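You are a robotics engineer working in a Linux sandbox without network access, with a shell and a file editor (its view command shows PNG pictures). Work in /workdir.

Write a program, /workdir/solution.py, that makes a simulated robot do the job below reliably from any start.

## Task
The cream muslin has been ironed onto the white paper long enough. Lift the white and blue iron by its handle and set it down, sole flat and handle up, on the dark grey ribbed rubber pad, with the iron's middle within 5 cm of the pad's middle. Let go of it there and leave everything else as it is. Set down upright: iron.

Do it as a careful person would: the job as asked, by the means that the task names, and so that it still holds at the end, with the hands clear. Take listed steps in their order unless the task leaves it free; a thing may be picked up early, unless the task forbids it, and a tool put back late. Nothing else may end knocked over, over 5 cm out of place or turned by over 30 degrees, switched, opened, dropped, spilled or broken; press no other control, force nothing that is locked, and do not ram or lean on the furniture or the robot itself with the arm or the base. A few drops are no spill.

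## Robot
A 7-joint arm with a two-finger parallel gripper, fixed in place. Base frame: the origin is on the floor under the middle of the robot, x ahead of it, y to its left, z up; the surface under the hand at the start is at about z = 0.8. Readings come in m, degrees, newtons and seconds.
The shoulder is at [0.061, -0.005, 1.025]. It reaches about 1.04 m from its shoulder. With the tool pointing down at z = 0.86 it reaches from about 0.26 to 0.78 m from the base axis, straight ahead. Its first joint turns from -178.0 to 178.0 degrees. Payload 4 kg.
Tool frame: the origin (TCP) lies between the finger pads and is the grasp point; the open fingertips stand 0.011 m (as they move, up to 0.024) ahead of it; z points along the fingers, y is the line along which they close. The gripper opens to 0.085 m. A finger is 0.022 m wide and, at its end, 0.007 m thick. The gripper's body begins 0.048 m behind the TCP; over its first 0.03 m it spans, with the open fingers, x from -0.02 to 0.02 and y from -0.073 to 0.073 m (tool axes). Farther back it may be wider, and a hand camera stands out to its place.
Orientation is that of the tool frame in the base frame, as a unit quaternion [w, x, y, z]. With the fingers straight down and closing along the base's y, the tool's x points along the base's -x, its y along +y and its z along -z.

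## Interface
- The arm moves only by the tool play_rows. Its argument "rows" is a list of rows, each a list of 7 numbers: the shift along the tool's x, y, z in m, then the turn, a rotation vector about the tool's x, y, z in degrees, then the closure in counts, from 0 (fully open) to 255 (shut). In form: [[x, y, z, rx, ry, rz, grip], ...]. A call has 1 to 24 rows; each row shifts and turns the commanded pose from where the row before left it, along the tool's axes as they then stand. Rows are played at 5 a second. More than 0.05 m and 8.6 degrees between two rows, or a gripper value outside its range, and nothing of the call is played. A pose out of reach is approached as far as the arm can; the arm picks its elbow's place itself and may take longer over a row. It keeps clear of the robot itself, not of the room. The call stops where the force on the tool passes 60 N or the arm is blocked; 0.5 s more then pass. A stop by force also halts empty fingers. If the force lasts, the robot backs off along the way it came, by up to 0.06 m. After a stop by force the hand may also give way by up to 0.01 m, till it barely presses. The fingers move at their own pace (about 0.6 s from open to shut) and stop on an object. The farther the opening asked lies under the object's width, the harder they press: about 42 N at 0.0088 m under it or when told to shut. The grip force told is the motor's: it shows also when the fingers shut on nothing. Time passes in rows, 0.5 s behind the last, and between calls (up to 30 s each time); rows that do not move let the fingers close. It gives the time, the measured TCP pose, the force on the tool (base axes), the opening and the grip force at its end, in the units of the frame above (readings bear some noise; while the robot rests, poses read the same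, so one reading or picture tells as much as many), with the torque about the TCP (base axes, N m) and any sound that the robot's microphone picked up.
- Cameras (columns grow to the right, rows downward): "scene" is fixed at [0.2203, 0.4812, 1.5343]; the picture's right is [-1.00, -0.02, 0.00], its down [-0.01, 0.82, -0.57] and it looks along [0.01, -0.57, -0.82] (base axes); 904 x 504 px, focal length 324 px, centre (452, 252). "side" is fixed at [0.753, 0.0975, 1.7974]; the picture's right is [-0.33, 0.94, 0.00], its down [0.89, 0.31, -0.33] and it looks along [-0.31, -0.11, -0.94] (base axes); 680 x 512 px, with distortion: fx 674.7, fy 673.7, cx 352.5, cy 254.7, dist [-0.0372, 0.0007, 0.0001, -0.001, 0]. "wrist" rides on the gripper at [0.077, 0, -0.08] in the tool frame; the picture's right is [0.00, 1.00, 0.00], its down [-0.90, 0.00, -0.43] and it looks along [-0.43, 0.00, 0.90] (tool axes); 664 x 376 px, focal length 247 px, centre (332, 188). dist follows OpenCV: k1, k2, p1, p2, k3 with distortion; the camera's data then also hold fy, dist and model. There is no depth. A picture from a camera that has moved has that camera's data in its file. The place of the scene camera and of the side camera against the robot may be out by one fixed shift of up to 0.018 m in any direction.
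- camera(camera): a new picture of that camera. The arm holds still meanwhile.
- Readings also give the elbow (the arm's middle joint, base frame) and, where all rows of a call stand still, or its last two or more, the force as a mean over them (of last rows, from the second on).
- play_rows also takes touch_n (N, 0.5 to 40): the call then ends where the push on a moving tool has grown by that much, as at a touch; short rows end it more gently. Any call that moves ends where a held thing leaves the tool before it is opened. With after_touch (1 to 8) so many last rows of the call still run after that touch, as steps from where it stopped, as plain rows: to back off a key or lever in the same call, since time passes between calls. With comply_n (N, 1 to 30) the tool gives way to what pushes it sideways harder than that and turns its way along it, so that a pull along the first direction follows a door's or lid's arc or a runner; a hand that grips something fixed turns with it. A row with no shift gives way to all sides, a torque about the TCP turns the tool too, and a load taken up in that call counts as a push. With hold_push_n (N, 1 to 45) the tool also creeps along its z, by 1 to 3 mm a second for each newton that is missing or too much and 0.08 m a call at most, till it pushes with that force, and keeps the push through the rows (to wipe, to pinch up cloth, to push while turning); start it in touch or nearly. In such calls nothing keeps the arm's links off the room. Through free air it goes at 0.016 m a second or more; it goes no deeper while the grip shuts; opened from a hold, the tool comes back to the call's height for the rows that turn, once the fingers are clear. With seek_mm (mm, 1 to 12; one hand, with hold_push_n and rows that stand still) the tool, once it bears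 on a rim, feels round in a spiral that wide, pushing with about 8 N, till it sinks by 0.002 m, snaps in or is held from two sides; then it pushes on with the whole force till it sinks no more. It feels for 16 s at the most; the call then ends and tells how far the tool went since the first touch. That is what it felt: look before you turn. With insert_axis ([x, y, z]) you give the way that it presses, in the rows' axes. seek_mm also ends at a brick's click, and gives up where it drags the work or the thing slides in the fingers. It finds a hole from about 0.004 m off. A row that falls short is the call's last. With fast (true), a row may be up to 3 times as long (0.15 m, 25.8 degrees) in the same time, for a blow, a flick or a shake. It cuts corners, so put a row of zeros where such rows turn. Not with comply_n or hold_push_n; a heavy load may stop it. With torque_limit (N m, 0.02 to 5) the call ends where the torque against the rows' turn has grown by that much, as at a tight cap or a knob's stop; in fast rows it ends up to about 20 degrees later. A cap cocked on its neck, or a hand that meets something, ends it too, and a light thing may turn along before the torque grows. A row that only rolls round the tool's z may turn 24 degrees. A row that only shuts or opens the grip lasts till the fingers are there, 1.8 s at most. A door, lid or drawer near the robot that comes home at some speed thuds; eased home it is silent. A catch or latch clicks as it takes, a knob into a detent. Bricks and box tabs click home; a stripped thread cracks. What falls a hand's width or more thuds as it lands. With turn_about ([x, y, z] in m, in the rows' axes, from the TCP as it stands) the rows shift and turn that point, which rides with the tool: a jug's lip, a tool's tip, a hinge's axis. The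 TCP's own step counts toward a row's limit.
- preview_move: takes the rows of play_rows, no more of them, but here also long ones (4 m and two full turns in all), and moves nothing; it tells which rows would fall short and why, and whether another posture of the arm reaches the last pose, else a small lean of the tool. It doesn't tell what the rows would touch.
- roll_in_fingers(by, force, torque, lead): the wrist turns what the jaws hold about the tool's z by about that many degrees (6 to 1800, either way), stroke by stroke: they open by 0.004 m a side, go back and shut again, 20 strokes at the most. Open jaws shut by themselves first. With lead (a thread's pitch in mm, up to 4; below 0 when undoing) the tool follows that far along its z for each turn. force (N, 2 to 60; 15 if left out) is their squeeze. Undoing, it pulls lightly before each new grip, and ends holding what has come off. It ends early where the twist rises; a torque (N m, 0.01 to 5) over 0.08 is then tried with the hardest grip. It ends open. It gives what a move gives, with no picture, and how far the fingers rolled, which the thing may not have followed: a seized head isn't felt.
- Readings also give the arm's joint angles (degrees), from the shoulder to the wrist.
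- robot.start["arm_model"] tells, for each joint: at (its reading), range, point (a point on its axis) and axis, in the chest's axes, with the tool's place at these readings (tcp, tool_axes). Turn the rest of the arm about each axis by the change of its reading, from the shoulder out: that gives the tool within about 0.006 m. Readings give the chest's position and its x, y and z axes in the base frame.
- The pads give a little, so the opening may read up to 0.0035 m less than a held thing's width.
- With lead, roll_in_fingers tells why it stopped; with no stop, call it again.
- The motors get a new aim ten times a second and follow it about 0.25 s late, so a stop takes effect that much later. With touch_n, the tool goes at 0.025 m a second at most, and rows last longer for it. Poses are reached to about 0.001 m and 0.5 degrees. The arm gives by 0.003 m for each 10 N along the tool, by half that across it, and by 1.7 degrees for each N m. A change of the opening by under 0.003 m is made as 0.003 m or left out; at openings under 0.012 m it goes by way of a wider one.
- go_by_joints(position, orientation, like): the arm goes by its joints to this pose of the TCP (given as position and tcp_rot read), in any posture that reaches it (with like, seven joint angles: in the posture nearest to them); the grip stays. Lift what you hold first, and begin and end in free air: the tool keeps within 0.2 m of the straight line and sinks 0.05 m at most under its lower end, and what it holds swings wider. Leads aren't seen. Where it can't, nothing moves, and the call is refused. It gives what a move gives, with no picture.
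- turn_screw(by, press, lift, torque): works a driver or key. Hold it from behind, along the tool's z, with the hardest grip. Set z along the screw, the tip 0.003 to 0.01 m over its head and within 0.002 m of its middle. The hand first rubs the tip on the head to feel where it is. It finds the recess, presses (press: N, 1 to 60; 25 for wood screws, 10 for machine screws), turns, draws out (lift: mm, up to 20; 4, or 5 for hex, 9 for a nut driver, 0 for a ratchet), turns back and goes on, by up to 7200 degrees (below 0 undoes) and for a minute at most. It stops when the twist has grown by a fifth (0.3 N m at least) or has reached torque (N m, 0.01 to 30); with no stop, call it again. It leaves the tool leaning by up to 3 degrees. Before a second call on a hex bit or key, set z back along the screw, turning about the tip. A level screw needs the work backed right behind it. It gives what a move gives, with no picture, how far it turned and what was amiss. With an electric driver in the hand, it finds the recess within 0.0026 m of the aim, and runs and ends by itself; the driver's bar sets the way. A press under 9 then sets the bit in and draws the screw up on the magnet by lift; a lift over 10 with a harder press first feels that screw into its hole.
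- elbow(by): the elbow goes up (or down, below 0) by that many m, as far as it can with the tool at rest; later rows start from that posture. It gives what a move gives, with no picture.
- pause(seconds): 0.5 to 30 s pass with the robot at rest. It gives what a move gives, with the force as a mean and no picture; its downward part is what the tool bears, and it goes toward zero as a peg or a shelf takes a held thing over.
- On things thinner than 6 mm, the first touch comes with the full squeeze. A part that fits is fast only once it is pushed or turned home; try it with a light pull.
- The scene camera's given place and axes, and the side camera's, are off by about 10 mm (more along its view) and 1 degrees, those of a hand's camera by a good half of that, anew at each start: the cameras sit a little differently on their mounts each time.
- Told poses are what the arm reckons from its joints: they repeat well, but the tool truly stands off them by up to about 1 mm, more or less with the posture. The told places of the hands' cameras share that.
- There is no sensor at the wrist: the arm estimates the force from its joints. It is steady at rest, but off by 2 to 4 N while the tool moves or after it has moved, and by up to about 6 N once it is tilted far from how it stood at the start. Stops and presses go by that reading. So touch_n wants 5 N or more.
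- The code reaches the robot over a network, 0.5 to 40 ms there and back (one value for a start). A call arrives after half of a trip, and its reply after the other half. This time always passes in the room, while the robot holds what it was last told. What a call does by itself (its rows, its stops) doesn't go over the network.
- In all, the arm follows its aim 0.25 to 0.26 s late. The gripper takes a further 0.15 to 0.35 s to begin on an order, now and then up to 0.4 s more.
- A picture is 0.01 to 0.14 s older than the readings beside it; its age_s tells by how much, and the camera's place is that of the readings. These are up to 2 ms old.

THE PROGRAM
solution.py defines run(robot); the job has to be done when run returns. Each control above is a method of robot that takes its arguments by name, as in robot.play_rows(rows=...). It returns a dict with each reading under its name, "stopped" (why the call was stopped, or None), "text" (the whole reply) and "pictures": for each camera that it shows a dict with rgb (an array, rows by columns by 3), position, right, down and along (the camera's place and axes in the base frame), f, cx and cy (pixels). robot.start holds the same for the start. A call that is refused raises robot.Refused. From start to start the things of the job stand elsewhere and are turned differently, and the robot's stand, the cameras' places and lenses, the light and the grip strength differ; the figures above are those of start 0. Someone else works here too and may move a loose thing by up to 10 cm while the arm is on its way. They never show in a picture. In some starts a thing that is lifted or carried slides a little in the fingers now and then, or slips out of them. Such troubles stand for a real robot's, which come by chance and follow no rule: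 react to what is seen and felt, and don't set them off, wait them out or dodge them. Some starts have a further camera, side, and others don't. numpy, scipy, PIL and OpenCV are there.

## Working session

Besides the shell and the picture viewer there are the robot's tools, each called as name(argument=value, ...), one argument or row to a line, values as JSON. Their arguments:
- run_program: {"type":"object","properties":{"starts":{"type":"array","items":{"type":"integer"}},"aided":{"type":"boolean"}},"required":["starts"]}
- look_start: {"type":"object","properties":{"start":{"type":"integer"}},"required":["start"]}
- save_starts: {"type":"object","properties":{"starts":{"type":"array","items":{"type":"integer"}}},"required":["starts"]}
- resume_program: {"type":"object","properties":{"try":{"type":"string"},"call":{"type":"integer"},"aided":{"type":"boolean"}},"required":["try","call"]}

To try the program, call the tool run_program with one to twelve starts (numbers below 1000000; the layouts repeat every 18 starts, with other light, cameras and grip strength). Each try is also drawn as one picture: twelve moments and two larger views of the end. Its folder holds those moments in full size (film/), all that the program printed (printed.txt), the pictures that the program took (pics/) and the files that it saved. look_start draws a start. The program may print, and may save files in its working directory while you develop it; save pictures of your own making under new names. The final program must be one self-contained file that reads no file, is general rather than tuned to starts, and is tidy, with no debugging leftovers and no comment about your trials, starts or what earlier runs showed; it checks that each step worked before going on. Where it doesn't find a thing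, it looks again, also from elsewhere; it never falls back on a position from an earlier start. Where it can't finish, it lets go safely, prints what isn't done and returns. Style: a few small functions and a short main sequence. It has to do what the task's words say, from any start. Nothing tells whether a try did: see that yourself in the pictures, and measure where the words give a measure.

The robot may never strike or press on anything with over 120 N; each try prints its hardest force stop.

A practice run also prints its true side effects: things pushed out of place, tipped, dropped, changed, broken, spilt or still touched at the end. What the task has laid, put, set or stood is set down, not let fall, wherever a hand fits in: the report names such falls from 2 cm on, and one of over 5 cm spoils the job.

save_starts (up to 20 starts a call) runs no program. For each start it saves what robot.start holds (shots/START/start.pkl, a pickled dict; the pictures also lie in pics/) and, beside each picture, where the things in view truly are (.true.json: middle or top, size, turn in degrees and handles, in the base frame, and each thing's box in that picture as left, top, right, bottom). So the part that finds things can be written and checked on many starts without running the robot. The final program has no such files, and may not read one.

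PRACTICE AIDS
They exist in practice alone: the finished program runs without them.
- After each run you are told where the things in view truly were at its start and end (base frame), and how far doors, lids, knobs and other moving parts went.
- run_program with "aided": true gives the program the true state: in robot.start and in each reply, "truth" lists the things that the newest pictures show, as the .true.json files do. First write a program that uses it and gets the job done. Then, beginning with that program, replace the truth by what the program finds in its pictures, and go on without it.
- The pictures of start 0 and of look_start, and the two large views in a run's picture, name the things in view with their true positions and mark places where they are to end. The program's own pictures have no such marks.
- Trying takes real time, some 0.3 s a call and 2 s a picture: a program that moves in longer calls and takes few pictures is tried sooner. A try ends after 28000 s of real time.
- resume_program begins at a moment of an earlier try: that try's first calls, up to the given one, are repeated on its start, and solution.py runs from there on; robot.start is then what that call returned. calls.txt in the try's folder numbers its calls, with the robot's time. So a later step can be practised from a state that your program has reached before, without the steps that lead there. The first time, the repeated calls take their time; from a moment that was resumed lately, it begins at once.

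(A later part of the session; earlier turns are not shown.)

View /workdir/runs/003_start0/film.png

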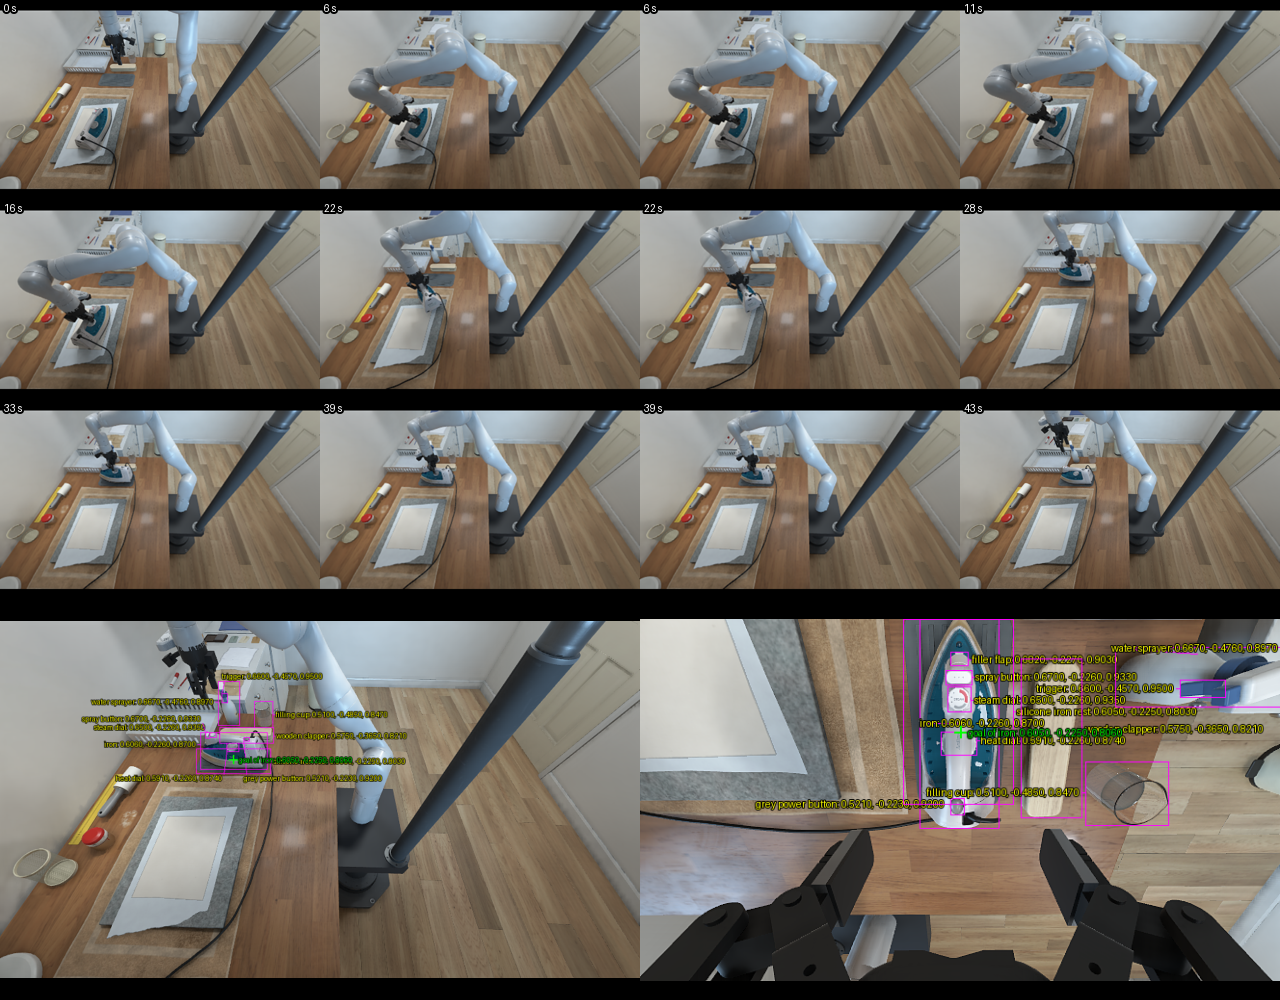

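```bash
cd /workdir; cat > solution.py <<'E'
import numpy as np, pickle
from scipy.spatial.transform import Rotation as Rot

def down(yaw, pitch=0, roll=0):
    c, s = np.cos(np.radians(yaw)), np.sin(np.radians(yaw))
    R = np.array([[c, s, 0], [s, -c, 0], [0, 0, -1.0]])
    return R @ Rot.from_euler('XY', [roll, pitch], degrees=True).as_matrix()

def quat(R):
    return Rot.from_matrix(R).as_quat(scalar_first=True).tolist()

def run(robot):
    log = []
    S = {'r': robot.start, 'T': {}}
    def note(r):
        for t in r.get('truth', []):
            if 'centre' in t: S['T'][t['name']] = t
    note(robot.start)
    def iron():
        t = S['T']['iron']; a = np.radians(t['yaw'])
        return np.array(t['handles'][0]), t['yaw'], np.array([np.cos(a), np.sin(a), 0]), np.array([-np.sin(a), np.cos(a), 0])
    def show(tag, r):
        S['r'] = r; note(r)
        R = Rot.from_quat(r['tcp_rot'], scalar_first=True).as_matrix()
        t = S['T']['iron']; pad = S['T'].get('silicone iron rest', {})
        print(tag, r['time'], r['position'], round(np.degrees(np.arctan2(R[1, 0], R[0, 0])), 1), 'F', r['force'], r['ft_torque'], r['opening'], r['grasp_force'], r['stopped'], '| iron', t['centre'], t['yaw'], t['tilt'], t['foot_top_z'], 'inhand', np.round(1000 * R.T @ (np.array(t['handles'][0]) - r['position'])), 'pad', pad.get('centre'), pad.get('yaw'), [k for k in r if 'sound' in k or 'hear' in k])
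    def snap(tag, cam='wrist'):
        c = robot.camera(camera=cam); note(c)
        log.append(dict(tag=tag, cam=cam, pic=c['pictures'][cam], r={k: v for k, v in S['r'].items() if k != 'pictures'}, truth=dict(S['T'])))
    def move(tag, p, R, grip, step=0.03, turn=6, **kw):
        r = S['r']; p0 = np.array(r['position']); R0 = Rot.from_quat(r['tcp_rot'], scalar_first=True)
        rv = (R0.inv() * Rot.from_matrix(R)).as_rotvec(degrees=True)
        n = int(max(1, np.ceil(np.linalg.norm(p - p0) / step), np.ceil(np.linalg.norm(rv) / turn)))
        rows = []
        for i in range(n):
            Ri = R0 * Rot.from_rotvec(rv * i / n, degrees=True)
            rows.append([*Ri.inv().apply((p - p0) / n), *(rv / n), grip])
        show(tag, robot.play_rows(rows=[[float(v) for v in row] for row in rows], **kw))
    h, yaw, u, v = iron()
    pad = np.array([0.605, h[1] - 0.45, 0.807])
    p = np.array([0.52, (h[1] + pad[1]) / 2, 1.16]); az = np.degrees(np.arctan2(p[1], p[0] - 0.06))
    show('go', robot.go_by_joints(position=p.tolist(), orientation=quat(down(0, 20)), like=[az, 25, 0, 65, 0, 90, (0 - az + 180) % 360 - 180]))
    snap('over')
    h, yaw, u, v = iron()
    move('v2', h + 0.06 * u + 0.07 * v + [0, 0, 0.14], down(yaw, 0, -25), 0, turn=7); snap('v2')
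    h, yaw, u, v = iron()
    move('v3', h + 0.06 * u - 0.07 * v + [0, 0, 0.14], down(yaw, 0, 25), 0); snap('v3')
    h, yaw, u, v = iron()
    move('v4', h + 0.04 * u + [0, 0, 0.20], down(yaw), 0); snap('v4')
    h, yaw, u, v = iron()
    move('v5', h + 0.04 * u + [0, 0, 0.09], down(yaw), 0); snap('v5')
    h, yaw, u, v = iron()
    move('hover', h + [0, 0, 0.05], down(yaw), 0); snap('hover')
    h, yaw, u, v = iron()
    g = h + [0, 0, -0.004]
    move('down', g, down(yaw), 0, step=0.02); snap('down')
    show('shut', robot.play_rows(rows=[[0, 0, 0, 0, 0, 0, 255]])); snap('shut')
    move('lift', g + [0, 0, 0.03], down(yaw), 255, step=0.01); snap('lift')
    z = g[2] + 0.03
    for k in range(1, 5):
        t = k / 4
        pad = np.array(S['T'].get('silicone iron rest', {}).get('centre', pad))
        end = np.array([pad[0] - 0.013, pad[1], z])
        move('carry', np.array([*(g[:2] * (1 - t) + end[:2] * t), z]), down(yaw * max(0, 1 - 2 * t)), 255, step=0.02, turn=5); snap('carry%d' % k)
        if S['r']['stopped']: print(S['r']['text'])
        if k in (2, 4): snap('carry%d' % k, 'scene')
    show('lower', robot.play_rows(rows=[[0, 0, 0.004, 0, 0, 0, 255]] * 13, touch_n=8))
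    print(S['r']['text'])
    show('pause', robot.pause(seconds=0.5))
    show('open', robot.play_rows(rows=[[0, 0, 0, 0, 0, 0, 0]]))
    move('up', end + [0, 0, 0.1], down(0), 0)
    move('end', end + [-0.03, 0, 0.18], down(0, 20), 0); snap('end')
    pickle.dump(log, open('explore.pkl', 'wb'))
E
```

```text
(no output)
```

run_program(
  starts=[1,2,3,4,5,6,7,8,9,10,14,16],
  aided=true,
)

```text
start 1: the program ran to its end; ended at 41 s after 34 calls; force stops 0; side effects: none; picture: runs/004_start1/film.png
truly, at the start (base frame, m): iron middle [0.607, 0.112, 0.88], turned -103.0 degrees; silicone iron rest top [0.605, -0.325, 0.806], turned -90.0 degrees; spray button middle [0.593, 0.05, 0.943], slid to -0.0 (shut 0.0, open 0.005); filler flap middle [0.59, 0.038, 0.914], turned to 0.0 degrees (shut 0.0, open 125.0); silicone iron rest middle [0.605, -0.325, 0.803], turned 0.0 degrees; steam dial middle [0.597, 0.069, 0.945], turned to 0.0 degrees (shut 0.0, open 120.0); wooden clapper middle [0.575, -0.465, 0.821], turned 3.0 degrees
truly, at the end (base frame, m): iron middle [0.606, -0.324, 0.87], turned 0.0 degrees; silicone iron rest top [0.605, -0.325, 0.806], turned -90.0 degrees; grey power button middle [0.521, -0.323, 0.92], slid to -0.0 (shut 0.0, open 0.002); steam dial middle [0.65, -0.324, 0.935], turned to 0.0 degrees (shut 0.0, open 120.0); spray button middle [0.67, -0.324, 0.933], slid to -0.0 (shut 0.0, open 0.005); filler flap middle [0.682, -0.324, 0.903], turned to 0.0 degrees (shut 0.0, open 125.0); heat dial middle [0.591, -0.324, 0.874], turned to 0.0 degrees (shut 0.0, open 270.0); trigger middle [0.66, -0.557, 0.95], turned to -0.0 degrees (shut 0.0, open 17.0); silicone iron rest middle [0.605, -0.325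, 0.803], turned 0.0 degrees; wooden clapper middle [0.575, -0.465, 0.821], turned 3.0 degrees; water sprayer middle [0.667, -0.576, 0.897], turned -70.0 degrees; filling cup middle [0.51, -0.585, 0.847], turned 90.0 degrees
truly, parts that move: spray button slides from 0 (shut) to 5 (open) mm: -0 at the start, -0 to -0 on the way, -0 at the end; filler flap turns from 0 (shut) to 125 (open) degrees: 0 at the start, 0 to 0 on the way, 0 at the end; steam dial turns from 0 (shut) to 120 (open) degrees: 0 at the start, 0 to 0 on the way, 0 at the end; heat dial turns from 0 (shut) to 270 (open) degrees: 0 at the start, 0 to 0 on the way, 0 at the end; grey power button slides from 0 (shut) to 2 (open) mm: -0 at the start, -0 to -0 on the way, -0 at the end; dial turns from 0 (shut) to 355 (open) degrees: 0 at the start, 0 to 0 on the way, 0 at the end; trigger turns from 0 (shut) to 17 (open) degrees: -0 at the start, -0 to -0 on the way, -0 at the end
09, -0.04] 0.0295 40.8 None | iron [0.614, 0.002, 0.911] -51.0 0 [0.848, 0.975] inhand [-0. -0. -4.] pad [0.605, -0.325, 0.803] 0.0 []
carry 27.8 [0.6024, -0.1004, 0.9542] -0.1 F [1.1, 1.3, -11.8] [-0.02, -0.07, -0.09] 0.0295 40.9 None | iron [0.616, -0.1, 0.909] 0.0 1 [0.844, 0.974] inhand [-0.  1. -5.] pad [0.605, -0.325, 0.803] 0.0 []
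carry 29.6 [0.597, -0.2123, 0.9567] 0.5 F [1.6, 2.2, -10.1] [0.09, -0.18, -0.35] 0.0295 40.9 None | iron [0.611, -0.212, 0.911] 1.0 1 [0.847, 0.975] inhand [ 0. -0. -4.] pad [0.605, -0.325, 0.803] 0.0 []
carry 32.0 [0.5912, -0.3255, 0.9566] -0.0 F [0.5, 1.3, -11.9] [0.04, -0.17, -0.06] 0.0295 40.5 None | iron [0.605, -0.325, 0.911] 0.0 1 [0.846, 0.976] inhand [-0.  0. -4.] pad [0.605, -0.325, 0.803] 0.0 []
lower 35.2 [0.5927, -0.3251, 0.9161] 0.0 F [1.5, 1.1, -7.4] [-0.01, -0.03, -0.15] 0.0295 40.7 stopped in row 13: the force on the tool changed by as much as was asked; the commanded pose now lies on the row's line, as far along as the tool got | iron [0.606, -0.325, 0.87] 0.0 1 [0.807, 0.934] inhand [ 0. -0. -4.] pad [0.605, -0.325, 0.803] 0.0 []
time: 35.2
position: [0.5927, -0.3251, 0.9161]
tcp_rot: [0.002, 1.0, 0.0, 0.001]
force: [1.5, 1.1, -7.4]
ft_torque: [-0.01, -0.03, -0.15]
opening: 0.0295
grasp_force: 40.7
joint angles: [-36.7, 49.9, -13.0, 54.3, 10.3, 76.5, 25.9]
elbow: [0.3141, -0.1961, 1.2971]
joints allow a turn about the tool's z of: [230.0, -170.0]
chest position: [0.0002, -0.0003, 1.0248]
chest axes: [[1.0, 0.0, -0.0002], [0.0, 1.0, 0.0001], [0.0002, -0.0001, 1.0]]
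stopped in row 13: the force on the tool changed by as much as was asked; the commanded pose now lies on the row's line, as far along as the tool got
pause 36.2 [0.5923, -0.3253, 0.9162] 0.1 F [2.9, 1.6, -7.7] [0.11, 0.0, -0.1] 0.0295 41.1 None | iron [0.606, -0.325, 0.871] 0.0 1 [0.807, 0.934] inhand [-0.  1. -4.] pad [0.605, -0.325, 0.803] 0.0 []
open 38.5 [0.5919, -0.3252, 0.914] -0.1 F [1.2, 0.6, -0.2] [0.04, -0.18, 0.14] 0.0852 0.1 None | iron [0.606, -0.324, 0.87] 0.0 0 [0.807, 0.933] inhand [ 0. -1. -6.] pad [0.605, -0.325, 0.803] 0.0 []
up 40.0 [0.5911, -0.3243, 1.0564] -0.1 F [0.8, 0.9, -0.5] [-0.07, -0.09, -0.07] 0.0852 0.0 None | iron [0.606, -0.324, 0.87] 0.0 0 [0.807, 0.933] inhand [  1.  -0. 136.] pad [0.605, -0.325, 0.803] 0.0 []
end 41.3 [0.5624, -0.3244, 1.1359] 0.2 F [1.4, 0.3, -0.5] [0.01, -0.17, -0.12] 0.0852 0.1 None | iron [0.606, -0.324, 0.87] 0.0 0 [0.807, 0.933] inhand [-46.  -2. 213.] pad [0.605, -0.325, 0.803] 0.0 []

start 2: the program ran to its end; ended at 39 s after 34 calls; force stops 0; side effects: none; picture: runs/004_start2/film.png
truly, at the start (base frame, m): iron middle [0.607, 0.162, 0.88], turned -103.0 degrees; silicone iron rest top [0.605, -0.275, 0.806], turned -90.0 degrees; steam dial middle [0.597, 0.119, 0.945], turned to 0.0 degrees (shut 0.0, open 120.0); grey power button middle [0.627, 0.244, 0.931], slid to -0.0 (shut 0.0, open 0.002); spray button middle [0.593, 0.1, 0.943], slid to -0.0 (shut 0.0, open 0.005); heat dial middle [0.61, 0.176, 0.885], turned to 0.0 degrees (shut 0.0, open 270.0); filler flap middle [0.59, 0.088, 0.914], turned to 0.0 degrees (shut 0.0, open 125.0); torn freezer paper middle [0.659, 0.182, 0.817], its own corners [[0.533, 0.329, 0.818], [0.528, -0.022, 0.818], [0.793,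 0.009, 0.818], [0.779, 0.403, 0.818]], 100% lying open; cream muslin middle [0.663, 0.161, 0.817], its own corners [[0.554, 0.302, 0.817], [0.561, 0.019, 0.817], [0.77, 0.024, 0.817], [0.765, 0.3, 0.817]], 100% lying open; wool pressing mat middle [0.65, 0.153, 0.81], turned -90.0 degrees; towel middle [0.66, 0.158, 0.802], its own corners [[0.439, 0.498, 0.802], [0.442, -0.18, 0.802], [0.881, -0.185, 0.802], [0.878, 0.497, 0.802]], 100% lying open
truly, at the end (base frame, m): iron middle [0.611, -0.271, 0.87], turned -1.0 degrees; silicone iron rest top [0.605, -0.275, 0.806], turned -90.0 degrees; grey power button middle [0.527, -0.267, 0.92], slid to -0.0 (shut 0.0, open 0.002); steam dial middle [0.656, -0.271, 0.935], turned to 0.0 degrees (shut 0.0, open 120.0); spray button middle [0.675, -0.272, 0.933], slid to -0.0 (shut 0.0, open 0.005); heat dial middle [0.597, -0.27, 0.874], turned to 0.0 degrees (shut 0.0, open 270.0); filler flap middle [0.687, -0.272, 0.903], turned to 0.0 degrees (shut 0.0, open 125.0); trigger middle [0.66, -0.507, 0.95], turned to -0.0 degrees (shut 0.0, open 17.0); silicone iron rest middle [0.605, -0.275, 0.803], turned 0.0 degrees; wooden clapper middle [0.575, -0.415, 0.821], turned 3.0 degrees; water sprayer middle [0.667, -0.526, 0.897], turned -70.0 degrees; filling cup middle [0.51, -0.535, 0.847], turned 90.0 degrees
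truly, parts that move: steam dial turns from 0 (shut) to 120 (open) degrees: 0 at the start, 0 to 0 on the way, 0 at the end; grey power button slides from 0 (shut) to 2 (open) mm: -0 at the start, -0 to -0 on the way, -0 at the end; spray button slides from 0 (shut) to 5 (open) mm: -0 at the start, -0 to -0 on the way, -0 at the end; heat dial turns from 0 (shut) to 270 (open) degrees: 0 at the start, 0 to 0 on the way, 0 at the end; filler flap turns from 0 (shut) to 125 (open) degrees: 0 at the start, 0 to 0 on the way, 0 at the end; dial turns from 0 (shut) to 355 (open) degrees: 0 at the start, 0 to 0 on the way, 0 at the end; trigger turns from 0 (shut) to 17 (open) degrees: -0 at the start, -0 to -0 on the way, -0 at the end
.13] 0.0301 20.8 None | iron [0.616, 0.049, 0.911] -51.0 3 [0.839, 0.982] inhand [ 0.  0. -3.] pad [0.605, -0.275, 0.803] 0.0 []
carry 26.6 [0.601, -0.0499, 0.9554] 0.1 F [-0.2, 0.5, -11.4] [0.13, 0.11, -0.15] 0.0301 20.6 None | iron [0.617, -0.049, 0.909] -1.0 4 [0.836, 0.981] inhand [-0.  0. -3.] pad [0.605, -0.275, 0.803] 0.0 []
carry 28.4 [0.5968, -0.1615, 0.9549] 0.2 F [0.6, 0.1, -11.1] [0.15, 0.23, -0.25] 0.0301 21.5 None | iron [0.613, -0.16, 0.908] 0.0 4 [0.834, 0.982] inhand [-1.  1. -2.] pad [0.605, -0.275, 0.803] 0.0 []
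carry 30.2 [0.5924, -0.2758, 0.9566] 0.1 F [1.0, 0.9, -11.4] [-0.03, 0.23, -0.29] 0.0295 21.5 None | iron [0.609, -0.273, 0.91] -1.0 5 [0.835, 0.985] inhand [-0.  0. -2.] pad [0.605, -0.275, 0.803] 0.0 []
lower 33.1 [0.5947, -0.2746, 0.921] 0.1 F [-0.9, -0.2, -11.3] [-0.07, -0.03, -0.1] 0.0295 20.8 stopped in row 12: the force on the tool changed by as much as was asked; the commanded pose now lies on the row's line, as far along as the tool got | iron [0.609, -0.273, 0.874] 0.0 3 [0.805, 0.943] inhand [-1.  0. -3.] pad [0.605, -0.275, 0.803] 0.0 []
time: 33.1
position: [0.5947, -0.2746, 0.921]
tcp_rot: [0.004, 1.0, 0.001, 0.001]
force: [-0.9, -0.2, -11.3]
ft_torque: [-0.07, -0.03, -0.1]
opening: 0.0295
grasp_force: 20.8
joint angles: [-30.9, 45.6, -8.2, 61.5, 6.5, 73.1, 23.3]
elbow: [0.314, -0.1589, 1.3202]
joints allow a turn about the tool's z of: [230.0, -170.0]
chest position: [0.0002, -0.0003, 1.0247]
chest axes: [[1.0, 0.0, -0.0002], [0.0, 1.0, 0.0001], [0.0002, -0.0001, 1.0]]
stopped in row 12: the force on the tool changed by as much as was asked; the commanded pose now lies on the row's line, as far along as the tool got
pause 34.2 [0.5949, -0.2743, 0.921] 0.1 F [-0.9, -0.2, -11.3] [-0.08, -0.06, -0.09] 0.0295 20.9 None | iron [0.609, -0.272, 0.874] 0.0 3 [0.805, 0.943] inhand [-1. -0. -3.] pad [0.605, -0.275, 0.803] 0.0 []
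open 35.7 [0.5947, -0.2749, 0.9217] 0.2 F [-0.2, -1.0, 0.5] [0.15, 0.02, 0.01] 0.0849 0.0 None | iron [0.611, -0.271, 0.87] -1.0 0 [0.807, 0.933] inhand [ 3. -5.  2.] pad [0.605, -0.275, 0.803] 0.0 []
up 37.2 [0.5926, -0.2743, 1.0555] -0.1 F [1.3, 0.2, 0.3] [-0.02, 0.21, -0.11] 0.0849 0.0 None | iron [0.611, -0.271, 0.87] -1.0 0 [0.807, 0.933] inhand [  5.  -5. 135.] pad [0.605, -0.275, 0.803] 0.0 []
end 38.6 [0.5614, -0.275, 1.1368] -0.0 F [0.8, 0.5, 0.6] [-0.32, 0.02, -0.04] 0.0849 0.1 None | iron [0.611, -0.271, 0.87] -1.0 0 [0.807, 0.933] inhand [-39.  -4. 216.] pad [0.605, -0.275, 0.803] 0.0 []

start 3: the program ran to its end; ended at 40 s after 34 calls; force stops 0; side effects: none; picture: runs/004_start3/film.png
truly, at the start (base frame, m): iron middle [0.607, 0.212, 0.88], turned -102.0 degrees; silicone iron rest top [0.605, -0.225, 0.806], turned -90.0 degrees; filling cup middle [0.51, -0.485, 0.847], turned 90.0 degrees; wooden clapper middle [0.575, -0.365, 0.821], turned 3.0 degrees
truly, at the end (base frame, m): iron middle [0.607, -0.225, 0.87], turned -1.0 degrees; silicone iron rest top [0.605, -0.225, 0.806], turned -90.0 degrees; grey power button middle [0.523, -0.222, 0.92], slid to -0.0 (shut 0.0, open 0.002); steam dial middle [0.651, -0.226, 0.935], turned to 0.0 degrees (shut 0.0, open 120.0); spray button middle [0.671, -0.226, 0.933], slid to -0.0 (shut 0.0, open 0.005); filler flap middle [0.683, -0.226, 0.903], turned to 0.0 degrees (shut 0.0, open 125.0); heat dial middle [0.592, -0.225, 0.874], turned to 0.0 degrees (shut 0.0, open 270.0); trigger middle [0.66, -0.457, 0.95], turned to -0.0 degrees (shut 0.0, open 17.0); silicone iron rest middle [0.605, -0.225, 0.803], turned 0.0 degrees; wooden clapper middle [0.575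, -0.365, 0.821], turned 3.0 degrees; water sprayer middle [0.667, -0.476, 0.897], turned -70.0 degrees; filling cup middle [0.51, -0.485, 0.847], turned 90.0 degrees
truly, parts that move: spray button slides from 0 (shut) to 5 (open) mm: -0 at the start, -0 to -0 on the way, -0 at the end; steam dial turns from 0 (shut) to 120 (open) degrees: 0 at the start, 0 to 0 on the way, 0 at the end; filler flap turns from 0 (shut) to 125 (open) degrees: 0 at the start, 0 to 0 on the way, 0 at the end; heat dial turns from 0 (shut) to 270 (open) degrees: 0 at the start, 0 to 0 on the way, 0 at the end; grey power button slides from 0 (shut) to 2 (open) mm: -0 at the start, -0 to -0 on the way, -0 at the end; dial turns from 0 (shut) to 355 (open) degrees: 0 at the start, 0 to 0 on the way, 0 at the end; trigger turns from 0 (shut) to 17 (open) degrees: -0 at the start, -0 to -0 on the way, -0 at the end
3, -11.0] [0.19, -0.13, 0.05] 0.03 31.5 None | iron [0.615, 0.101, 0.911] -52.0 2 [0.841, 0.98] inhand [-1.  0. -4.] pad [0.605, -0.225, 0.803] 0.0 []
carry 27.0 [0.6013, 0.0004, 0.9567] 0.1 F [0.1, -0.2, -10.2] [0.44, 0.01, -0.18] 0.03 31.0 None | iron [0.616, 0.0, 0.911] -1.0 2 [0.842, 0.98] inhand [-0.  0. -3.] pad [0.605, -0.225, 0.803] 0.0 []
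carry 28.8 [0.596, -0.1123, 0.9565] 0.0 F [0.8, 0.3, -10.6] [0.45, 0.13, 0.02] 0.03 30.5 None | iron [0.611, -0.112, 0.911] -1.0 3 [0.841, 0.981] inhand [-1. -0. -3.] pad [0.605, -0.225, 0.803] 0.0 []
carry 30.6 [0.5915, -0.2256, 0.9555] -0.2 F [-0.5, 0.6, -10.8] [0.24, 0.06, -0.18] 0.03 31.2 None | iron [0.607, -0.226, 0.91] -1.0 3 [0.84, 0.98] inhand [-0.  0. -4.] pad [0.605, -0.225, 0.803] 0.0 []
lower 33.7 [0.5934, -0.2247, 0.918] -0.1 F [0.5, 0.1, -10.7] [0.38, 0.02, -0.14] 0.03 30.8 stopped in row 12: the force on the tool changed by as much as was asked; the commanded pose now lies on the row's line, as far along as the tool got | iron [0.607, -0.225, 0.872] -1.0 1 [0.807, 0.937] inhand [-1.  0. -4.] pad [0.605, -0.225, 0.803] 0.0 []
time: 33.7
position: [0.5934, -0.2247, 0.918]
tcp_rot: [0.003, 1.0, -0.001, 0.002]
force: [0.5, 0.1, -10.7]
ft_torque: [0.38, 0.02, -0.14]
opening: 0.03
grasp_force: 30.8
joint angles: [-27.3, 42.6, -8.8, 68.0, 6.6, 69.5, 18.4]
elbow: [0.3101, -0.1351, 1.335]
joints allow a turn about the tool's z of: [230.0, -180.0]
chest position: [0.0004, -0.0, 1.0248]
chest axes: [[1.0, 0.0, -0.0002], [0.0, 1.0, 0.0001], [0.0002, -0.0001, 1.0]]
stopped in row 12: the force on the tool changed by as much as was asked; the commanded pose now lies on the row's line, as far along as the tool got
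pause 34.7 [0.5921, -0.2254, 0.9178] -0.1 F [0.4, -0.2, -9.8] [0.37, -0.03, -0.13] 0.03 30.6 None | iron [0.606, -0.226, 0.872] -1.0 1 [0.807, 0.938] inhand [-1. -0. -4.] pad [0.605, -0.225, 0.803] 0.0 []
open 37.0 [0.5926, -0.2257, 0.9173] 0.0 F [-0.2, -1.0, 1.8] [0.27, -0.1, 0.09] 0.0853 0.0 None | iron [0.607, -0.225, 0.87] -1.0 0 [0.807, 0.933] inhand [ 0. -1. -3.] pad [0.605, -0.225, 0.803] 0.0 []
up 38.5 [0.5913, -0.2251, 1.0552] 0.1 F [-0.4, -0.5, 0.0] [0.33, -0.11, 0.19] 0.0853 0.0 None | iron [0.607, -0.225, 0.87] -1.0 0 [0.807, 0.933] inhand [  1.   1. 135.] pad [0.605, -0.225, 0.803] 0.0 []
end 40.0 [0.562, -0.2246, 1.1369] -0.1 F [0.3, 0.0, -0.1] [0.25, -0.09, -0.01] 0.0853 0.1 None | iron [0.607, -0.225, 0.87] -1.0 0 [0.807, 0.933] inhand [-45.  -0. 214.] pad [0.605, -0.225, 0.803] 0.0 []

start 4: the program ran to its end; ended at 40 s after 34 calls; force stops 0; side effects: none; picture: runs/004_start4/film.png
truly, at the start (base frame, m): iron middle [0.607, 0.112, 0.88], turned -103.0 degrees; silicone iron rest top [0.605, -0.325, 0.806], turned -90.0 degrees; spray button middle [0.593, 0.05, 0.943], slid to -0.0 (shut 0.0, open 0.005); filler flap middle [0.59, 0.038, 0.914], turned to 0.0 degrees (shut 0.0, open 125.0); steam dial middle [0.597, 0.069, 0.945], turned to 0.0 degrees (shut 0.0, open 120.0); heat dial middle [0.61, 0.126, 0.885], turned to 0.0 degrees (shut 0.0, open 270.0); grey power button middle [0.627, 0.194, 0.931], slid to -0.0 (shut 0.0, open 0.002); silicone iron rest middle [0.605, -0.325, 0.803], turned 0.0 degrees; wool pressing mat middle [0.65, 0.103, 0.81], turned -90.0 degrees; cream muslin middle [0.663, 0.111, 0.817], its own corners [[0.554, 0.252, 0.817], [0.561, -0.031, 0.817], [0.77, -0.026, 0.817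], [0.765, 0.25, 0.817]], 100% lying open; towel middle [0.66, 0.108, 0.802], its own corners [[0.439, 0.448, 0.802], [0.442, -0.23, 0.802], [0.881, -0.235, 0.802], [0.878, 0.447, 0.802]], 100% lying open; torn freezer paper middle [0.659, 0.132, 0.817], its own corners [[0.533, 0.279, 0.818], [0.528, -0.072, 0.818], [0.793, -0.041, 0.818], [0.779, 0.353, 0.818]], 100% lying open
truly, at the end (base frame, m): iron middle [0.608, -0.317, 0.87], turned -1.0 degrees; silicone iron rest top [0.605, -0.325, 0.806], turned -90.0 degrees; grey power button middle [0.523, -0.314, 0.92], slid to -0.0 (shut 0.0, open 0.002); steam dial middle [0.652, -0.318, 0.935], turned to 0.0 degrees (shut 0.0, open 120.0); spray button middle [0.671, -0.319, 0.933], slid to -0.0 (shut 0.0, open 0.005); filler flap middle [0.684, -0.319, 0.903], turned to 0.0 degrees (shut 0.0, open 125.0); heat dial middle [0.593, -0.317, 0.874], turned to 0.0 degrees (shut 0.0, open 270.0); trigger middle [0.66, -0.557, 0.95], turned to -0.0 degrees (shut 0.0, open 17.0); silicone iron rest middle [0.605, -0.325, 0.803], turned 0.0 degrees; wooden clapper middle [0.575, -0.465, 0.821], turned 3.0 degrees; water sprayer middle [0.667, -0.576, 0.897], turned -70.0 degrees; filling cup middle [0.51, -0.585, 0.847], turned 90.0 degrees
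truly, parts that move: spray button slides from 0 (shut) to 5 (open) mm: -0 at the start, -0 to -0 on the way, -0 at the end; filler flap turns from 0 (shut) to 125 (open) degrees: 0 at the start, 0 to 0 on the way, 0 at the end; steam dial turns from 0 (shut) to 120 (open) degrees: 0 at the start, 0 to 0 on the way, 0 at the end; heat dial turns from 0 (shut) to 270 (open) degrees: 0 at the start, 0 to 0 on the way, 0 at the end; grey power button slides from 0 (shut) to 2 (open) mm: -0 at the start, -0 to -0 on the way, -0 at the end; dial turns from 0 (shut) to 355 (open) degrees: 0 at the start, 0 to 0 on the way, 0 at the end; trigger turns from 0 (shut) to 17 (open) degrees: -0 at the start, -0 to -0 on the way, -0 at the end
7, 0.02] 0.03 27.3 None | iron [0.614, 0.0, 0.911] -52.0 2 [0.842, 0.981] inhand [-0. -0. -3.] pad [0.605, -0.325, 0.803] 0.0 []
carry 27.9 [0.6016, -0.0992, 0.9549] -0.2 F [-0.3, 2.6, -13.3] [-0.12, 0.02, 0.0] 0.0296 27.9 None | iron [0.618, -0.095, 0.906] -1.0 6 [0.831, 0.982] inhand [ 0. -0. -0.] pad [0.605, -0.325, 0.803] 0.0 []
carry 29.7 [0.5966, -0.2128, 0.955] 0.0 F [-0.4, 2.9, -13.6] [-0.35, 0.09, 0.04] 0.0296 27.8 None | iron [0.613, -0.209, 0.907] -1.0 6 [0.831, 0.982] inhand [ 0.  0. -1.] pad [0.605, -0.325, 0.803] 0.0 []
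carry 31.4 [0.5926, -0.3249, 0.9561] 0.2 F [0.3, 1.9, -12.3] [-0.23, 0.2, -0.19] 0.0296 27.6 None | iron [0.609, -0.321, 0.908] -1.0 6 [0.833, 0.983] inhand [ 0.  0. -1.] pad [0.605, -0.325, 0.803] 0.0 []
lower 34.2 [0.593, -0.3248, 0.9235] 0.5 F [-0.5, 2.2, -11.3] [-0.28, 0.19, -0.05] 0.0296 28.1 stopped in row 11: the force on the tool changed by as much as was asked; the commanded pose now lies on the row's line, as far along as the tool got | iron [0.607, -0.321, 0.875] 0.0 4 [0.806, 0.943] inhand [-0.  0. -0.] pad [0.605, -0.325, 0.803] 0.0 []
time: 34.2
position: [0.593, -0.3248, 0.9235]
tcp_rot: [0.002, 1.0, 0.004, -0.001]
force: [-0.5, 2.2, -11.3]
ft_torque: [-0.28, 0.19, -0.05]
opening: 0.0296
grasp_force: 28.1
joint angles: [-37.2, 49.9, -14.6, 53.2, 11.6, 78.1, 25.7]
elbow: [0.312, -0.1979, 1.2971]
joints allow a turn about the tool's z of: [220.0, -170.0]
chest position: [0.0003, 0.0, 1.0248]
chest axes: [[1.0, 0.0, -0.0002], [0.0, 1.0, 0.0001], [0.0002, -0.0001, 1.0]]
stopped in row 11: the force on the tool changed by as much as was asked; the commanded pose now lies on the row's line, as far along as the tool got
pause 35.2 [0.5925, -0.3257, 0.9233] 0.5 F [-0.3, 2.6, -11.0] [-0.36, 0.24, -0.03] 0.0296 27.8 None | iron [0.607, -0.322, 0.875] 0.0 4 [0.806, 0.944] inhand [ 0.  0. -1.] pad [0.605, -0.325, 0.803] 0.0 []
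open 36.7 [0.5924, -0.3251, 0.9243] 0.2 F [-1.6, 1.6, -1.4] [-0.16, -0.23, 0.21] 0.0848 0.1 None | iron [0.608, -0.317, 0.87] -1.0 0 [0.807, 0.933] inhand [ 2. -8.  4.] pad [0.605, -0.325, 0.803] 0.0 []
up 38.2 [0.5916, -0.3251, 1.0548] 0.2 F [0.2, 0.3, -0.3] [-0.2, 0.12, 0.02] 0.0848 0.0 None | iron [0.608, -0.317, 0.87] -1.0 0 [0.807, 0.933] inhand [  2.  -8. 135.] pad [0.605, -0.325, 0.803] 0.0 []
end 39.5 [0.5616, -0.324, 1.1373] 0.1 F [-0.5, 2.6, -1.9] [-0.27, 0.14, -0.17] 0.0848 0.1 None | iron [0.608, -0.317, 0.87] -1.0 0 [0.807, 0.933] inhand [-43.  -8. 215.] pad [0.605, -0.325, 0.803] 0.0 []

start 5: the program ran to its end; ended at 41 s after 34 calls; force stops 0; side effects: none; picture: runs/004_start5/film.png
truly, at the start (base frame, m): iron middle [0.607, 0.162, 0.88], turned -103.0 degrees; silicone iron rest top [0.605, -0.275, 0.806], turned -90.0 degrees; silicone iron rest middle [0.605, -0.275, 0.803], turned 0.0 degrees; wooden clapper middle [0.575, -0.415, 0.821], turned 3.0 degrees; trigger middle [0.66, -0.507, 0.95], turned to -0.0 degrees (shut 0.0, open 17.0); filler flap middle [0.59, 0.088, 0.914], turned to 0.0 degrees (shut 0.0, open 125.0); spray button middle [0.593, 0.1, 0.943], slid to -0.0 (shut 0.0, open 0.005); steam dial middle [0.597, 0.119, 0.945], turned to 0.0 degrees (shut 0.0, open 120.0); filling cup middle [0.51, -0.535, 0.847], turned 90.0 degrees; water sprayer middle [0.667, -0.526, 0.897], turned -70.0 degrees
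truly, at the end (base frame, m): iron middle [0.609, -0.268, 0.87], turned -1.0 degrees; silicone iron rest top [0.605, -0.275, 0.806], turned -90.0 degrees; grey power button middle [0.525, -0.264, 0.92], slid to -0.0 (shut 0.0, open 0.002); steam dial middle [0.654, -0.269, 0.935], turned to 0.0 degrees (shut 0.0, open 120.0); spray button middle [0.673, -0.269, 0.933], slid to -0.0 (shut 0.0, open 0.005); filler flap middle [0.685, -0.269, 0.903], turned to 0.0 degrees (shut 0.0, open 125.0); heat dial middle [0.595, -0.268, 0.874], turned to 0.0 degrees (shut 0.0, open 270.0); trigger middle [0.66, -0.507, 0.95], turned to -0.0 degrees (shut 0.0, open 17.0); silicone iron rest middle [0.605, -0.275, 0.803], turned 0.0 degrees; wooden clapper middle [0.575, -0.415, 0.821], turned 3.0 degrees; water sprayer middle [0.667, -0.526, 0.897], turned -70.0 degrees; filling cup middle [0.51, -0.535, 0.847], turned 90.0 degrees
truly, parts that move: trigger turns from 0 (shut) to 17 (open) degrees: -0 at the start, -0 to -0 on the way, -0 at the end; filler flap turns from 0 (shut) to 125 (open) degrees: 0 at the start, 0 to 0 on the way, 0 at the end; spray button slides from 0 (shut) to 5 (open) mm: -0 at the start, -0 to -0 on the way, -0 at the end; steam dial turns from 0 (shut) to 120 (open) degrees: 0 at the start, 0 to 0 on the way, 0 at the end; heat dial turns from 0 (shut) to 270 (open) degrees: 0 at the start, 0 to 0 on the way, 0 at the end; grey power button slides from 0 (shut) to 2 (open) mm: -0 at the start, -0 to -0 on the way, -0 at the end; dial turns from 0 (shut) to 355 (open) degrees: 0 at the start, 0 to 0 on the way, 0 at the end
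.21, 0.05, -0.08] 0.0295 26.9 None | iron [0.614, 0.051, 0.911] -52.0 2 [0.844, 0.978] inhand [-0. -0. -3.] pad [0.605, -0.275, 0.803] 0.0 []
carry 28.5 [0.6023, -0.0502, 0.9572] 0.3 F [0.2, 2.6, -10.0] [-0.06, 0.08, -0.17] 0.0295 26.6 None | iron [0.619, -0.05, 0.911] 0.0 3 [0.841, 0.982] inhand [ 1. -0. -4.] pad [0.605, -0.275, 0.803] 0.0 []
carry 30.3 [0.596, -0.1628, 0.9551] 0.0 F [-0.4, 1.3, -11.9] [0.04, -0.04, -0.15] 0.0295 26.7 None | iron [0.613, -0.16, 0.906] -1.0 5 [0.833, 0.979] inhand [1. 0. 0.] pad [0.605, -0.275, 0.803] 0.0 []
carry 32.0 [0.593, -0.2743, 0.956] -0.1 F [1.4, 1.5, -11.3] [0.04, 0.19, -0.12] 0.0295 26.9 None | iron [0.61, -0.271, 0.907] -1.0 4 [0.834, 0.981] inhand [ 1. -0.  0.] pad [0.605, -0.275, 0.803] 0.0 []
lower 34.9 [0.5936, -0.2741, 0.9227] 0.1 F [0.7, 1.1, -9.7] [0.08, 0.12, 0.0] 0.0295 26.6 stopped in row 11: the force on the tool changed by as much as was asked; the commanded pose now lies on the row's line, as far along as the tool got | iron [0.609, -0.272, 0.874] 0.0 3 [0.806, 0.941] inhand [ 0. -0. -0.] pad [0.605, -0.275, 0.803] 0.0 []
time: 34.9
position: [0.5936, -0.2741, 0.9227]
tcp_rot: [0.004, 1.0, 0.001, -0.001]
force: [0.7, 1.1, -9.7]
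ft_torque: [0.08, 0.12, 0.0]
opening: 0.0295
grasp_force: 26.6
joint angles: [-31.2, 45.5, -8.9, 61.4, 7.1, 73.5, 23.0]
elbow: [0.3131, -0.1591, 1.3209]
joints allow a turn about the tool's z of: [230.0, -170.0]
chest position: [0.0001, -0.0002, 1.0248]
chest axes: [[1.0, 0.0, -0.0002], [0.0, 1.0, 0.0001], [0.0002, -0.0001, 1.0]]
stopped in row 11: the force on the tool changed by as much as was asked; the commanded pose now lies on the row's line, as far along as the tool got
pause 35.9 [0.5925, -0.2741, 0.9234] 0.1 F [0.2, 1.2, -11.1] [0.04, 0.11, 0.02] 0.0295 26.8 None | iron [0.608, -0.271, 0.874] -1.0 3 [0.806, 0.943] inhand [ 2. -0. -1.] pad [0.605, -0.275, 0.803] 0.0 []
open 37.2 [0.5924, -0.2742, 0.9238] 0.1 F [-0.8, 0.7, -1.0] [-0.01, -0.14, 0.09] 0.0847 0.1 None | iron [0.609, -0.268, 0.87] -1.0 0 [0.807, 0.933] inhand [ 4. -6.  4.] pad [0.605, -0.275, 0.803] 0.0 []
up 39.5 [0.5922, -0.2759, 1.0546] 0.1 F [0.0, 0.8, 0.1] [-0.01, -0.04, 0.12] 0.0847 0.1 None | iron [0.609, -0.268, 0.87] -1.0 0 [0.807, 0.933] inhand [  4.  -8. 135.] pad [0.605, -0.275, 0.803] 0.0 []
end 40.8 [0.5623, -0.2743, 1.136] -0.1 F [-1.4, 1.6, 0.9] [0.02, -0.15, -0.14] 0.0847 0.2 None | iron [0.609, -0.268, 0.87] -1.0 0 [0.807, 0.933] inhand [-42.  -7. 214.] pad [0.605, -0.275, 0.803] 0.0 []

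start 6: the program ran to its end; ended at 41 s after 34 calls; force stops 0; side effects: none; picture: runs/004_start6/film.png
truly, at the start (base frame, m): iron middle [0.607, 0.212, 0.88], turned -103.0 degrees; silicone iron rest top [0.605, -0.225, 0.806], turned -90.0 degrees; wooden clapper middle [0.575, -0.365, 0.821], turned 3.0 degrees; trigger middle [0.66, -0.457, 0.95], turned to -0.0 degrees (shut 0.0, open 17.0); silicone iron rest middle [0.605, -0.225, 0.803], turned 0.0 degrees; filling cup middle [0.51, -0.485, 0.847], turned 90.0 degrees; water sprayer middle [0.667, -0.476, 0.897], turned -70.0 degrees; filler flap middle [0.59, 0.138, 0.914], turned to 0.0 degrees (shut 0.0, open 125.0); spray button middle [0.593, 0.15, 0.943], slid to -0.0 (shut 0.0, open 0.005)
truly, at the end (base frame, m): iron middle [0.611, -0.225, 0.87], turned 0.0 degrees; silicone iron rest top [0.605, -0.225, 0.806], turned -90.0 degrees; grey power button middle [0.527, -0.222, 0.92], slid to -0.0 (shut 0.0, open 0.002); steam dial middle [0.656, -0.225, 0.935], turned to 0.0 degrees (shut 0.0, open 120.0); spray button middle [0.675, -0.225, 0.933], slid to -0.0 (shut 0.0, open 0.005); heat dial middle [0.597, -0.225, 0.874], turned to 0.0 degrees (shut 0.0, open 270.0); filler flap middle [0.687, -0.225, 0.903], turned to 0.0 degrees (shut 0.0, open 125.0); trigger middle [0.66, -0.457, 0.95], turned to -0.0 degrees (shut 0.0, open 17.0); silicone iron rest middle [0.605, -0.225, 0.803], turned 0.0 degrees; wooden clapper middle [0.575, -0.365, 0.821], turned 3.0 degrees; water sprayer middle [0.667, -0.476, 0.897], turned -70.0 degrees; filling cup middle [0.51, -0.485, 0.847], turned 90.0 degrees
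truly, parts that move: trigger turns from 0 (shut) to 17 (open) degrees: -0 at the start, -0 to -0 on the way, -0 at the end; filler flap turns from 0 (shut) to 125 (open) degrees: 0 at the start, 0 to 0 on the way, 0 at the end; spray button slides from 0 (shut) to 5 (open) mm: -0 at the start, -0 to -0 on the way, -0 at the end; steam dial turns from 0 (shut) to 120 (open) degrees: 0 at the start, 0 to 0 on the way, 0 at the end; heat dial turns from 0 (shut) to 270 (open) degrees: 0 at the start, 0 to 0 on the way, 0 at the end; grey power button slides from 0 (shut) to 2 (open) mm: -0 at the start, -0 to -0 on the way, -0 at the end; dial turns from 0 (shut) to 355 (open) degrees: 0 at the start, 0 to 0 on the way, 0 at the end
-12.6] [0.05, 0.04, -0.11] 0.03 32.7 None | iron [0.613, 0.102, 0.91] -52.0 1 [0.845, 0.975] inhand [-0.  1. -3.] pad [0.605, -0.225, 0.803] 0.0 []
carry 28.4 [0.6017, 0.0, 0.9568] 0.2 F [-3.1, 3.0, -9.3] [-0.16, -0.22, -0.15] 0.03 32.6 None | iron [0.617, 0.0, 0.91] 0.0 3 [0.841, 0.98] inhand [-1.  0. -2.] pad [0.605, -0.225, 0.803] 0.0 []
carry 30.2 [0.5977, -0.1117, 0.9557] -0.0 F [-2.1, 2.0, -11.8] [0.02, -0.06, -0.14] 0.03 32.7 None | iron [0.614, -0.111, 0.909] 0.0 3 [0.838, 0.98] inhand [-1. -1. -2.] pad [0.605, -0.225, 0.803] 0.0 []
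carry 31.9 [0.5922, -0.2258, 0.9556] 0.0 F [-0.9, 2.4, -11.3] [-0.11, 0.01, -0.09] 0.03 33.2 None | iron [0.608, -0.225, 0.909] 0.0 3 [0.838, 0.981] inhand [-0.  0. -2.] pad [0.605, -0.225, 0.803] 0.0 []
lower 35.1 [0.5959, -0.225, 0.9179] 0.0 F [-2.1, 2.4, -13.0] [-0.27, -0.02, -0.08] 0.03 32.3 stopped in row 13: the force on the tool changed by as much as was asked; the commanded pose now lies on the row's line, as far along as the tool got | iron [0.61, -0.225, 0.871] 0.0 1 [0.806, 0.937] inhand [ 0.  0. -3.] pad [0.605, -0.225, 0.803] 0.0 []
time: 35.1
position: [0.5959, -0.225, 0.9179]
tcp_rot: [0.003, 1.0, 0.0, 0.002]
force: [-2.1, 2.4, -13.0]
ft_torque: [-0.27, -0.02, -0.08]
opening: 0.03
grasp_force: 32.3
joint angles: [-26.8, 42.9, -8.1, 67.3, 6.1, 69.9, 18.8]
elbow: [0.3119, -0.1339, 1.334]
joints allow a turn about the tool's z of: [230.0, -180.0]
chest position: [0.0002, -0.0002, 1.0249]
chest axes: [[1.0, 0.0, -0.0002], [0.0, 1.0, 0.0001], [0.0002, -0.0001, 1.0]]
stopped in row 13: the force on the tool changed by as much as was asked; the commanded pose now lies on the row's line, as far along as the tool got
pause 36.1 [0.596, -0.2249, 0.918] 0.0 F [-2.0, 2.5, -13.3] [-0.28, -0.04, -0.08] 0.03 32.4 None | iron [0.61, -0.225, 0.871] 0.0 1 [0.806, 0.937] inhand [ 0.  0. -3.] pad [0.605, -0.225, 0.803] 0.0 []
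open 38.4 [0.5957, -0.2252, 0.9175] 0.2 F [-0.8, 0.4, -1.8] [-0.07, -0.08, 0.12] 0.0852 0.0 None | iron [0.611, -0.225, 0.87] 0.0 0 [0.807, 0.933] inhand [ 2. -0. -2.] pad [0.605, -0.225, 0.803] 0.0 []
up 39.9 [0.5909, -0.226, 1.0567] 0.1 F [-1.7, 0.9, -2.7] [-0.15, -0.15, -0.02] 0.0852 0.0 None | iron [0.611, -0.225, 0.87] 0.0 0 [0.807, 0.933] inhand [  7.  -0. 137.] pad [0.605, -0.225, 0.803] 0.0 []
end 41.2 [0.5622, -0.2243, 1.1351] 0.0 F [-1.2, 1.8, -1.2] [-0.33, -0.19, -0.17] 0.0852 0.1 None | iron [0.611, -0.225, 0.87] 0.0 0 [0.807, 0.933] inhand [-40.  -0. 214.] pad [0.605, -0.225, 0.803] 0.0 []

start 7: the program ran to its end; ended at 42 s after 34 calls; force stops 0; side effects: none; picture: runs/004_start7/film.png
truly, at the start (base frame, m): iron middle [0.607, 0.112, 0.88], turned -103.0 degrees; silicone iron rest top [0.605, -0.325, 0.806], turned -90.0 degrees; spray button middle [0.593, 0.05, 0.943], slid to -0.0 (shut 0.0, open 0.005); filler flap middle [0.59, 0.038, 0.914], turned to 0.0 degrees (shut 0.0, open 125.0); steam dial middle [0.597, 0.069, 0.945], turned to 0.0 degrees (shut 0.0, open 120.0); silicone iron rest middle [0.605, -0.325, 0.803], turned 0.0 degrees; heat dial middle [0.61, 0.126, 0.885], turned to 0.0 degrees (shut 0.0, open 270.0)
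truly, at the end (base frame, m): iron middle [0.605, -0.323, 0.87], turned -1.0 degrees; silicone iron rest top [0.605, -0.325, 0.806], turned -90.0 degrees; grey power button middle [0.521, -0.321, 0.92], slid to -0.0 (shut 0.0, open 0.002); steam dial middle [0.65, -0.324, 0.935], turned to 0.0 degrees (shut 0.0, open 120.0); spray button middle [0.669, -0.324, 0.933], slid to -0.0 (shut 0.0, open 0.005); filler flap middle [0.681, -0.324, 0.903], turned to 0.0 degrees (shut 0.0, open 125.0); heat dial middle [0.591, -0.323, 0.874], turned to 0.0 degrees (shut 0.0, open 270.0); trigger middle [0.66, -0.557, 0.95], turned to -0.0 degrees (shut 0.0, open 17.0); silicone iron rest middle [0.605, -0.325, 0.803], turned 0.0 degrees; wooden clapper middle [0.575, -0.465, 0.821], turned 3.0 degrees; water sprayer middle [0.667, -0.576, 0.897], turned -70.0 degrees; filling cup middle [0.51, -0.585, 0.847], turned 90.0 degrees
truly, parts that move: spray button slides from 0 (shut) to 5 (open) mm: -0 at the start, -0 to -0 on the way, -0 at the end; filler flap turns from 0 (shut) to 125 (open) degrees: 0 at the start, 0 to 0 on the way, 0 at the end; steam dial turns from 0 (shut) to 120 (open) degrees: 0 at the start, 0 to 0 on the way, 0 at the end; heat dial turns from 0 (shut) to 270 (open) degrees: 0 at the start, 0 to 0 on the way, 0 at the end; grey power button slides from 0 (shut) to 2 (open) mm: -0 at the start, -0 to -0 on the way, -0 at the end; dial turns from 0 (shut) to 355 (open) degrees: 0 at the start, 0 to 0 on the way, 0 at the end; trigger turns from 0 (shut) to 17 (open) degrees: -0 at the start, -0 to -0 on the way, -0 at the end
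02, -0.1] 0.0295 34.9 None | iron [0.614, 0.001, 0.91] -52.0 0 [0.846, 0.974] inhand [-0.  0. -4.] pad [0.605, -0.325, 0.803] 0.0 []
carry 28.6 [0.6023, -0.0999, 0.9557] 0.1 F [-2.4, 1.2, -10.6] [0.04, -0.15, -0.24] 0.0295 34.6 None | iron [0.616, -0.099, 0.909] 0.0 1 [0.845, 0.974] inhand [-0.  0. -3.] pad [0.605, -0.325, 0.803] 0.0 []
carry 30.4 [0.597, -0.212, 0.9552] 0.5 F [-0.5, 0.3, -11.8] [0.33, -0.19, -0.15] 0.0295 34.7 None | iron [0.611, -0.211, 0.909] 0.0 1 [0.844, 0.974] inhand [ 0. -1. -4.] pad [0.605, -0.325, 0.803] 0.0 []
carry 32.9 [0.5911, -0.3255, 0.9561] -0.1 F [-1.1, 1.1, -13.2] [0.12, -0.12, -0.27] 0.0295 34.9 None | iron [0.606, -0.324, 0.91] 0.0 1 [0.843, 0.977] inhand [-0. -1. -4.] pad [0.605, -0.325, 0.803] 0.0 []
lower 36.0 [0.5917, -0.3252, 0.9167] 0.0 F [-1.1, 1.1, -10.0] [-0.03, -0.2, 0.0] 0.0295 34.6 stopped in row 13: the force on the tool changed by as much as was asked; the commanded pose now lies on the row's line, as far along as the tool got | iron [0.605, -0.324, 0.87] 0.0 0 [0.807, 0.934] inhand [ 0. -1. -3.] pad [0.605, -0.325, 0.803] 0.0 []
time: 36.0
position: [0.5917, -0.3252, 0.9167]
tcp_rot: [0.0, 1.0, 0.0, 0.002]
force: [-1.1, 1.1, -10.0]
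ft_torque: [-0.03, -0.2, 0.0]
opening: 0.0295
grasp_force: 34.6
joint angles: [-34.8, 49.3, -7.8, 54.7, 5.9, 76.2, 28.3]
elbow: [0.318, -0.1859, 1.2999]
joints allow a turn about the tool's z of: [230.0, -160.0]
chest position: [0.0002, -0.0003, 1.025]
chest axes: [[1.0, 0.0, -0.0002], [0.0, 1.0, 0.0001], [0.0002, -0.0001, 1.0]]
stopped in row 13: the force on the tool changed by as much as was asked; the commanded pose now lies on the row's line, as far along as the tool got
pause 37.0 [0.5914, -0.3254, 0.9168] -0.1 F [-1.6, 0.7, -11.3] [0.02, -0.15, -0.04] 0.0295 35.0 None | iron [0.605, -0.324, 0.87] 0.0 1 [0.807, 0.934] inhand [-0. -0. -3.] pad [0.605, -0.325, 0.803] 0.0 []
open 39.3 [0.5916, -0.3257, 0.9162] -0.3 F [-1.8, -0.7, 2.0] [0.07, -0.3, 0.02] 0.0853 0.0 None | iron [0.605, -0.323, 0.87] -1.0 0 [0.807, 0.933] inhand [ 0. -3. -4.] pad [0.605, -0.325, 0.803] 0.0 []
up 40.9 [0.592, -0.3243, 1.0563] 0.2 F [-0.5, 0.2, 0.2] [0.02, 0.01, -0.17] 0.0853 0.1 None | iron [0.605, -0.323, 0.87] -1.0 0 [0.807, 0.933] inhand [ -0.  -1. 136.] pad [0.605, -0.325, 0.803] 0.0 []
end 42.2 [0.5619, -0.3245, 1.1343] -0.2 F [-1.0, -0.1, -1.8] [-0.01, -0.16, -0.07] 0.0853 0.1 None | iron [0.605, -0.323, 0.87] -1.0 0 [0.807, 0.933] inhand [-43.  -1. 212.] pad [0.605, -0.325, 0.803] 0.0 []

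start 8: the program ran to its end; ended at 41 s after 34 calls; force stops 0; side effects: none; picture: runs/004_start8/film.png
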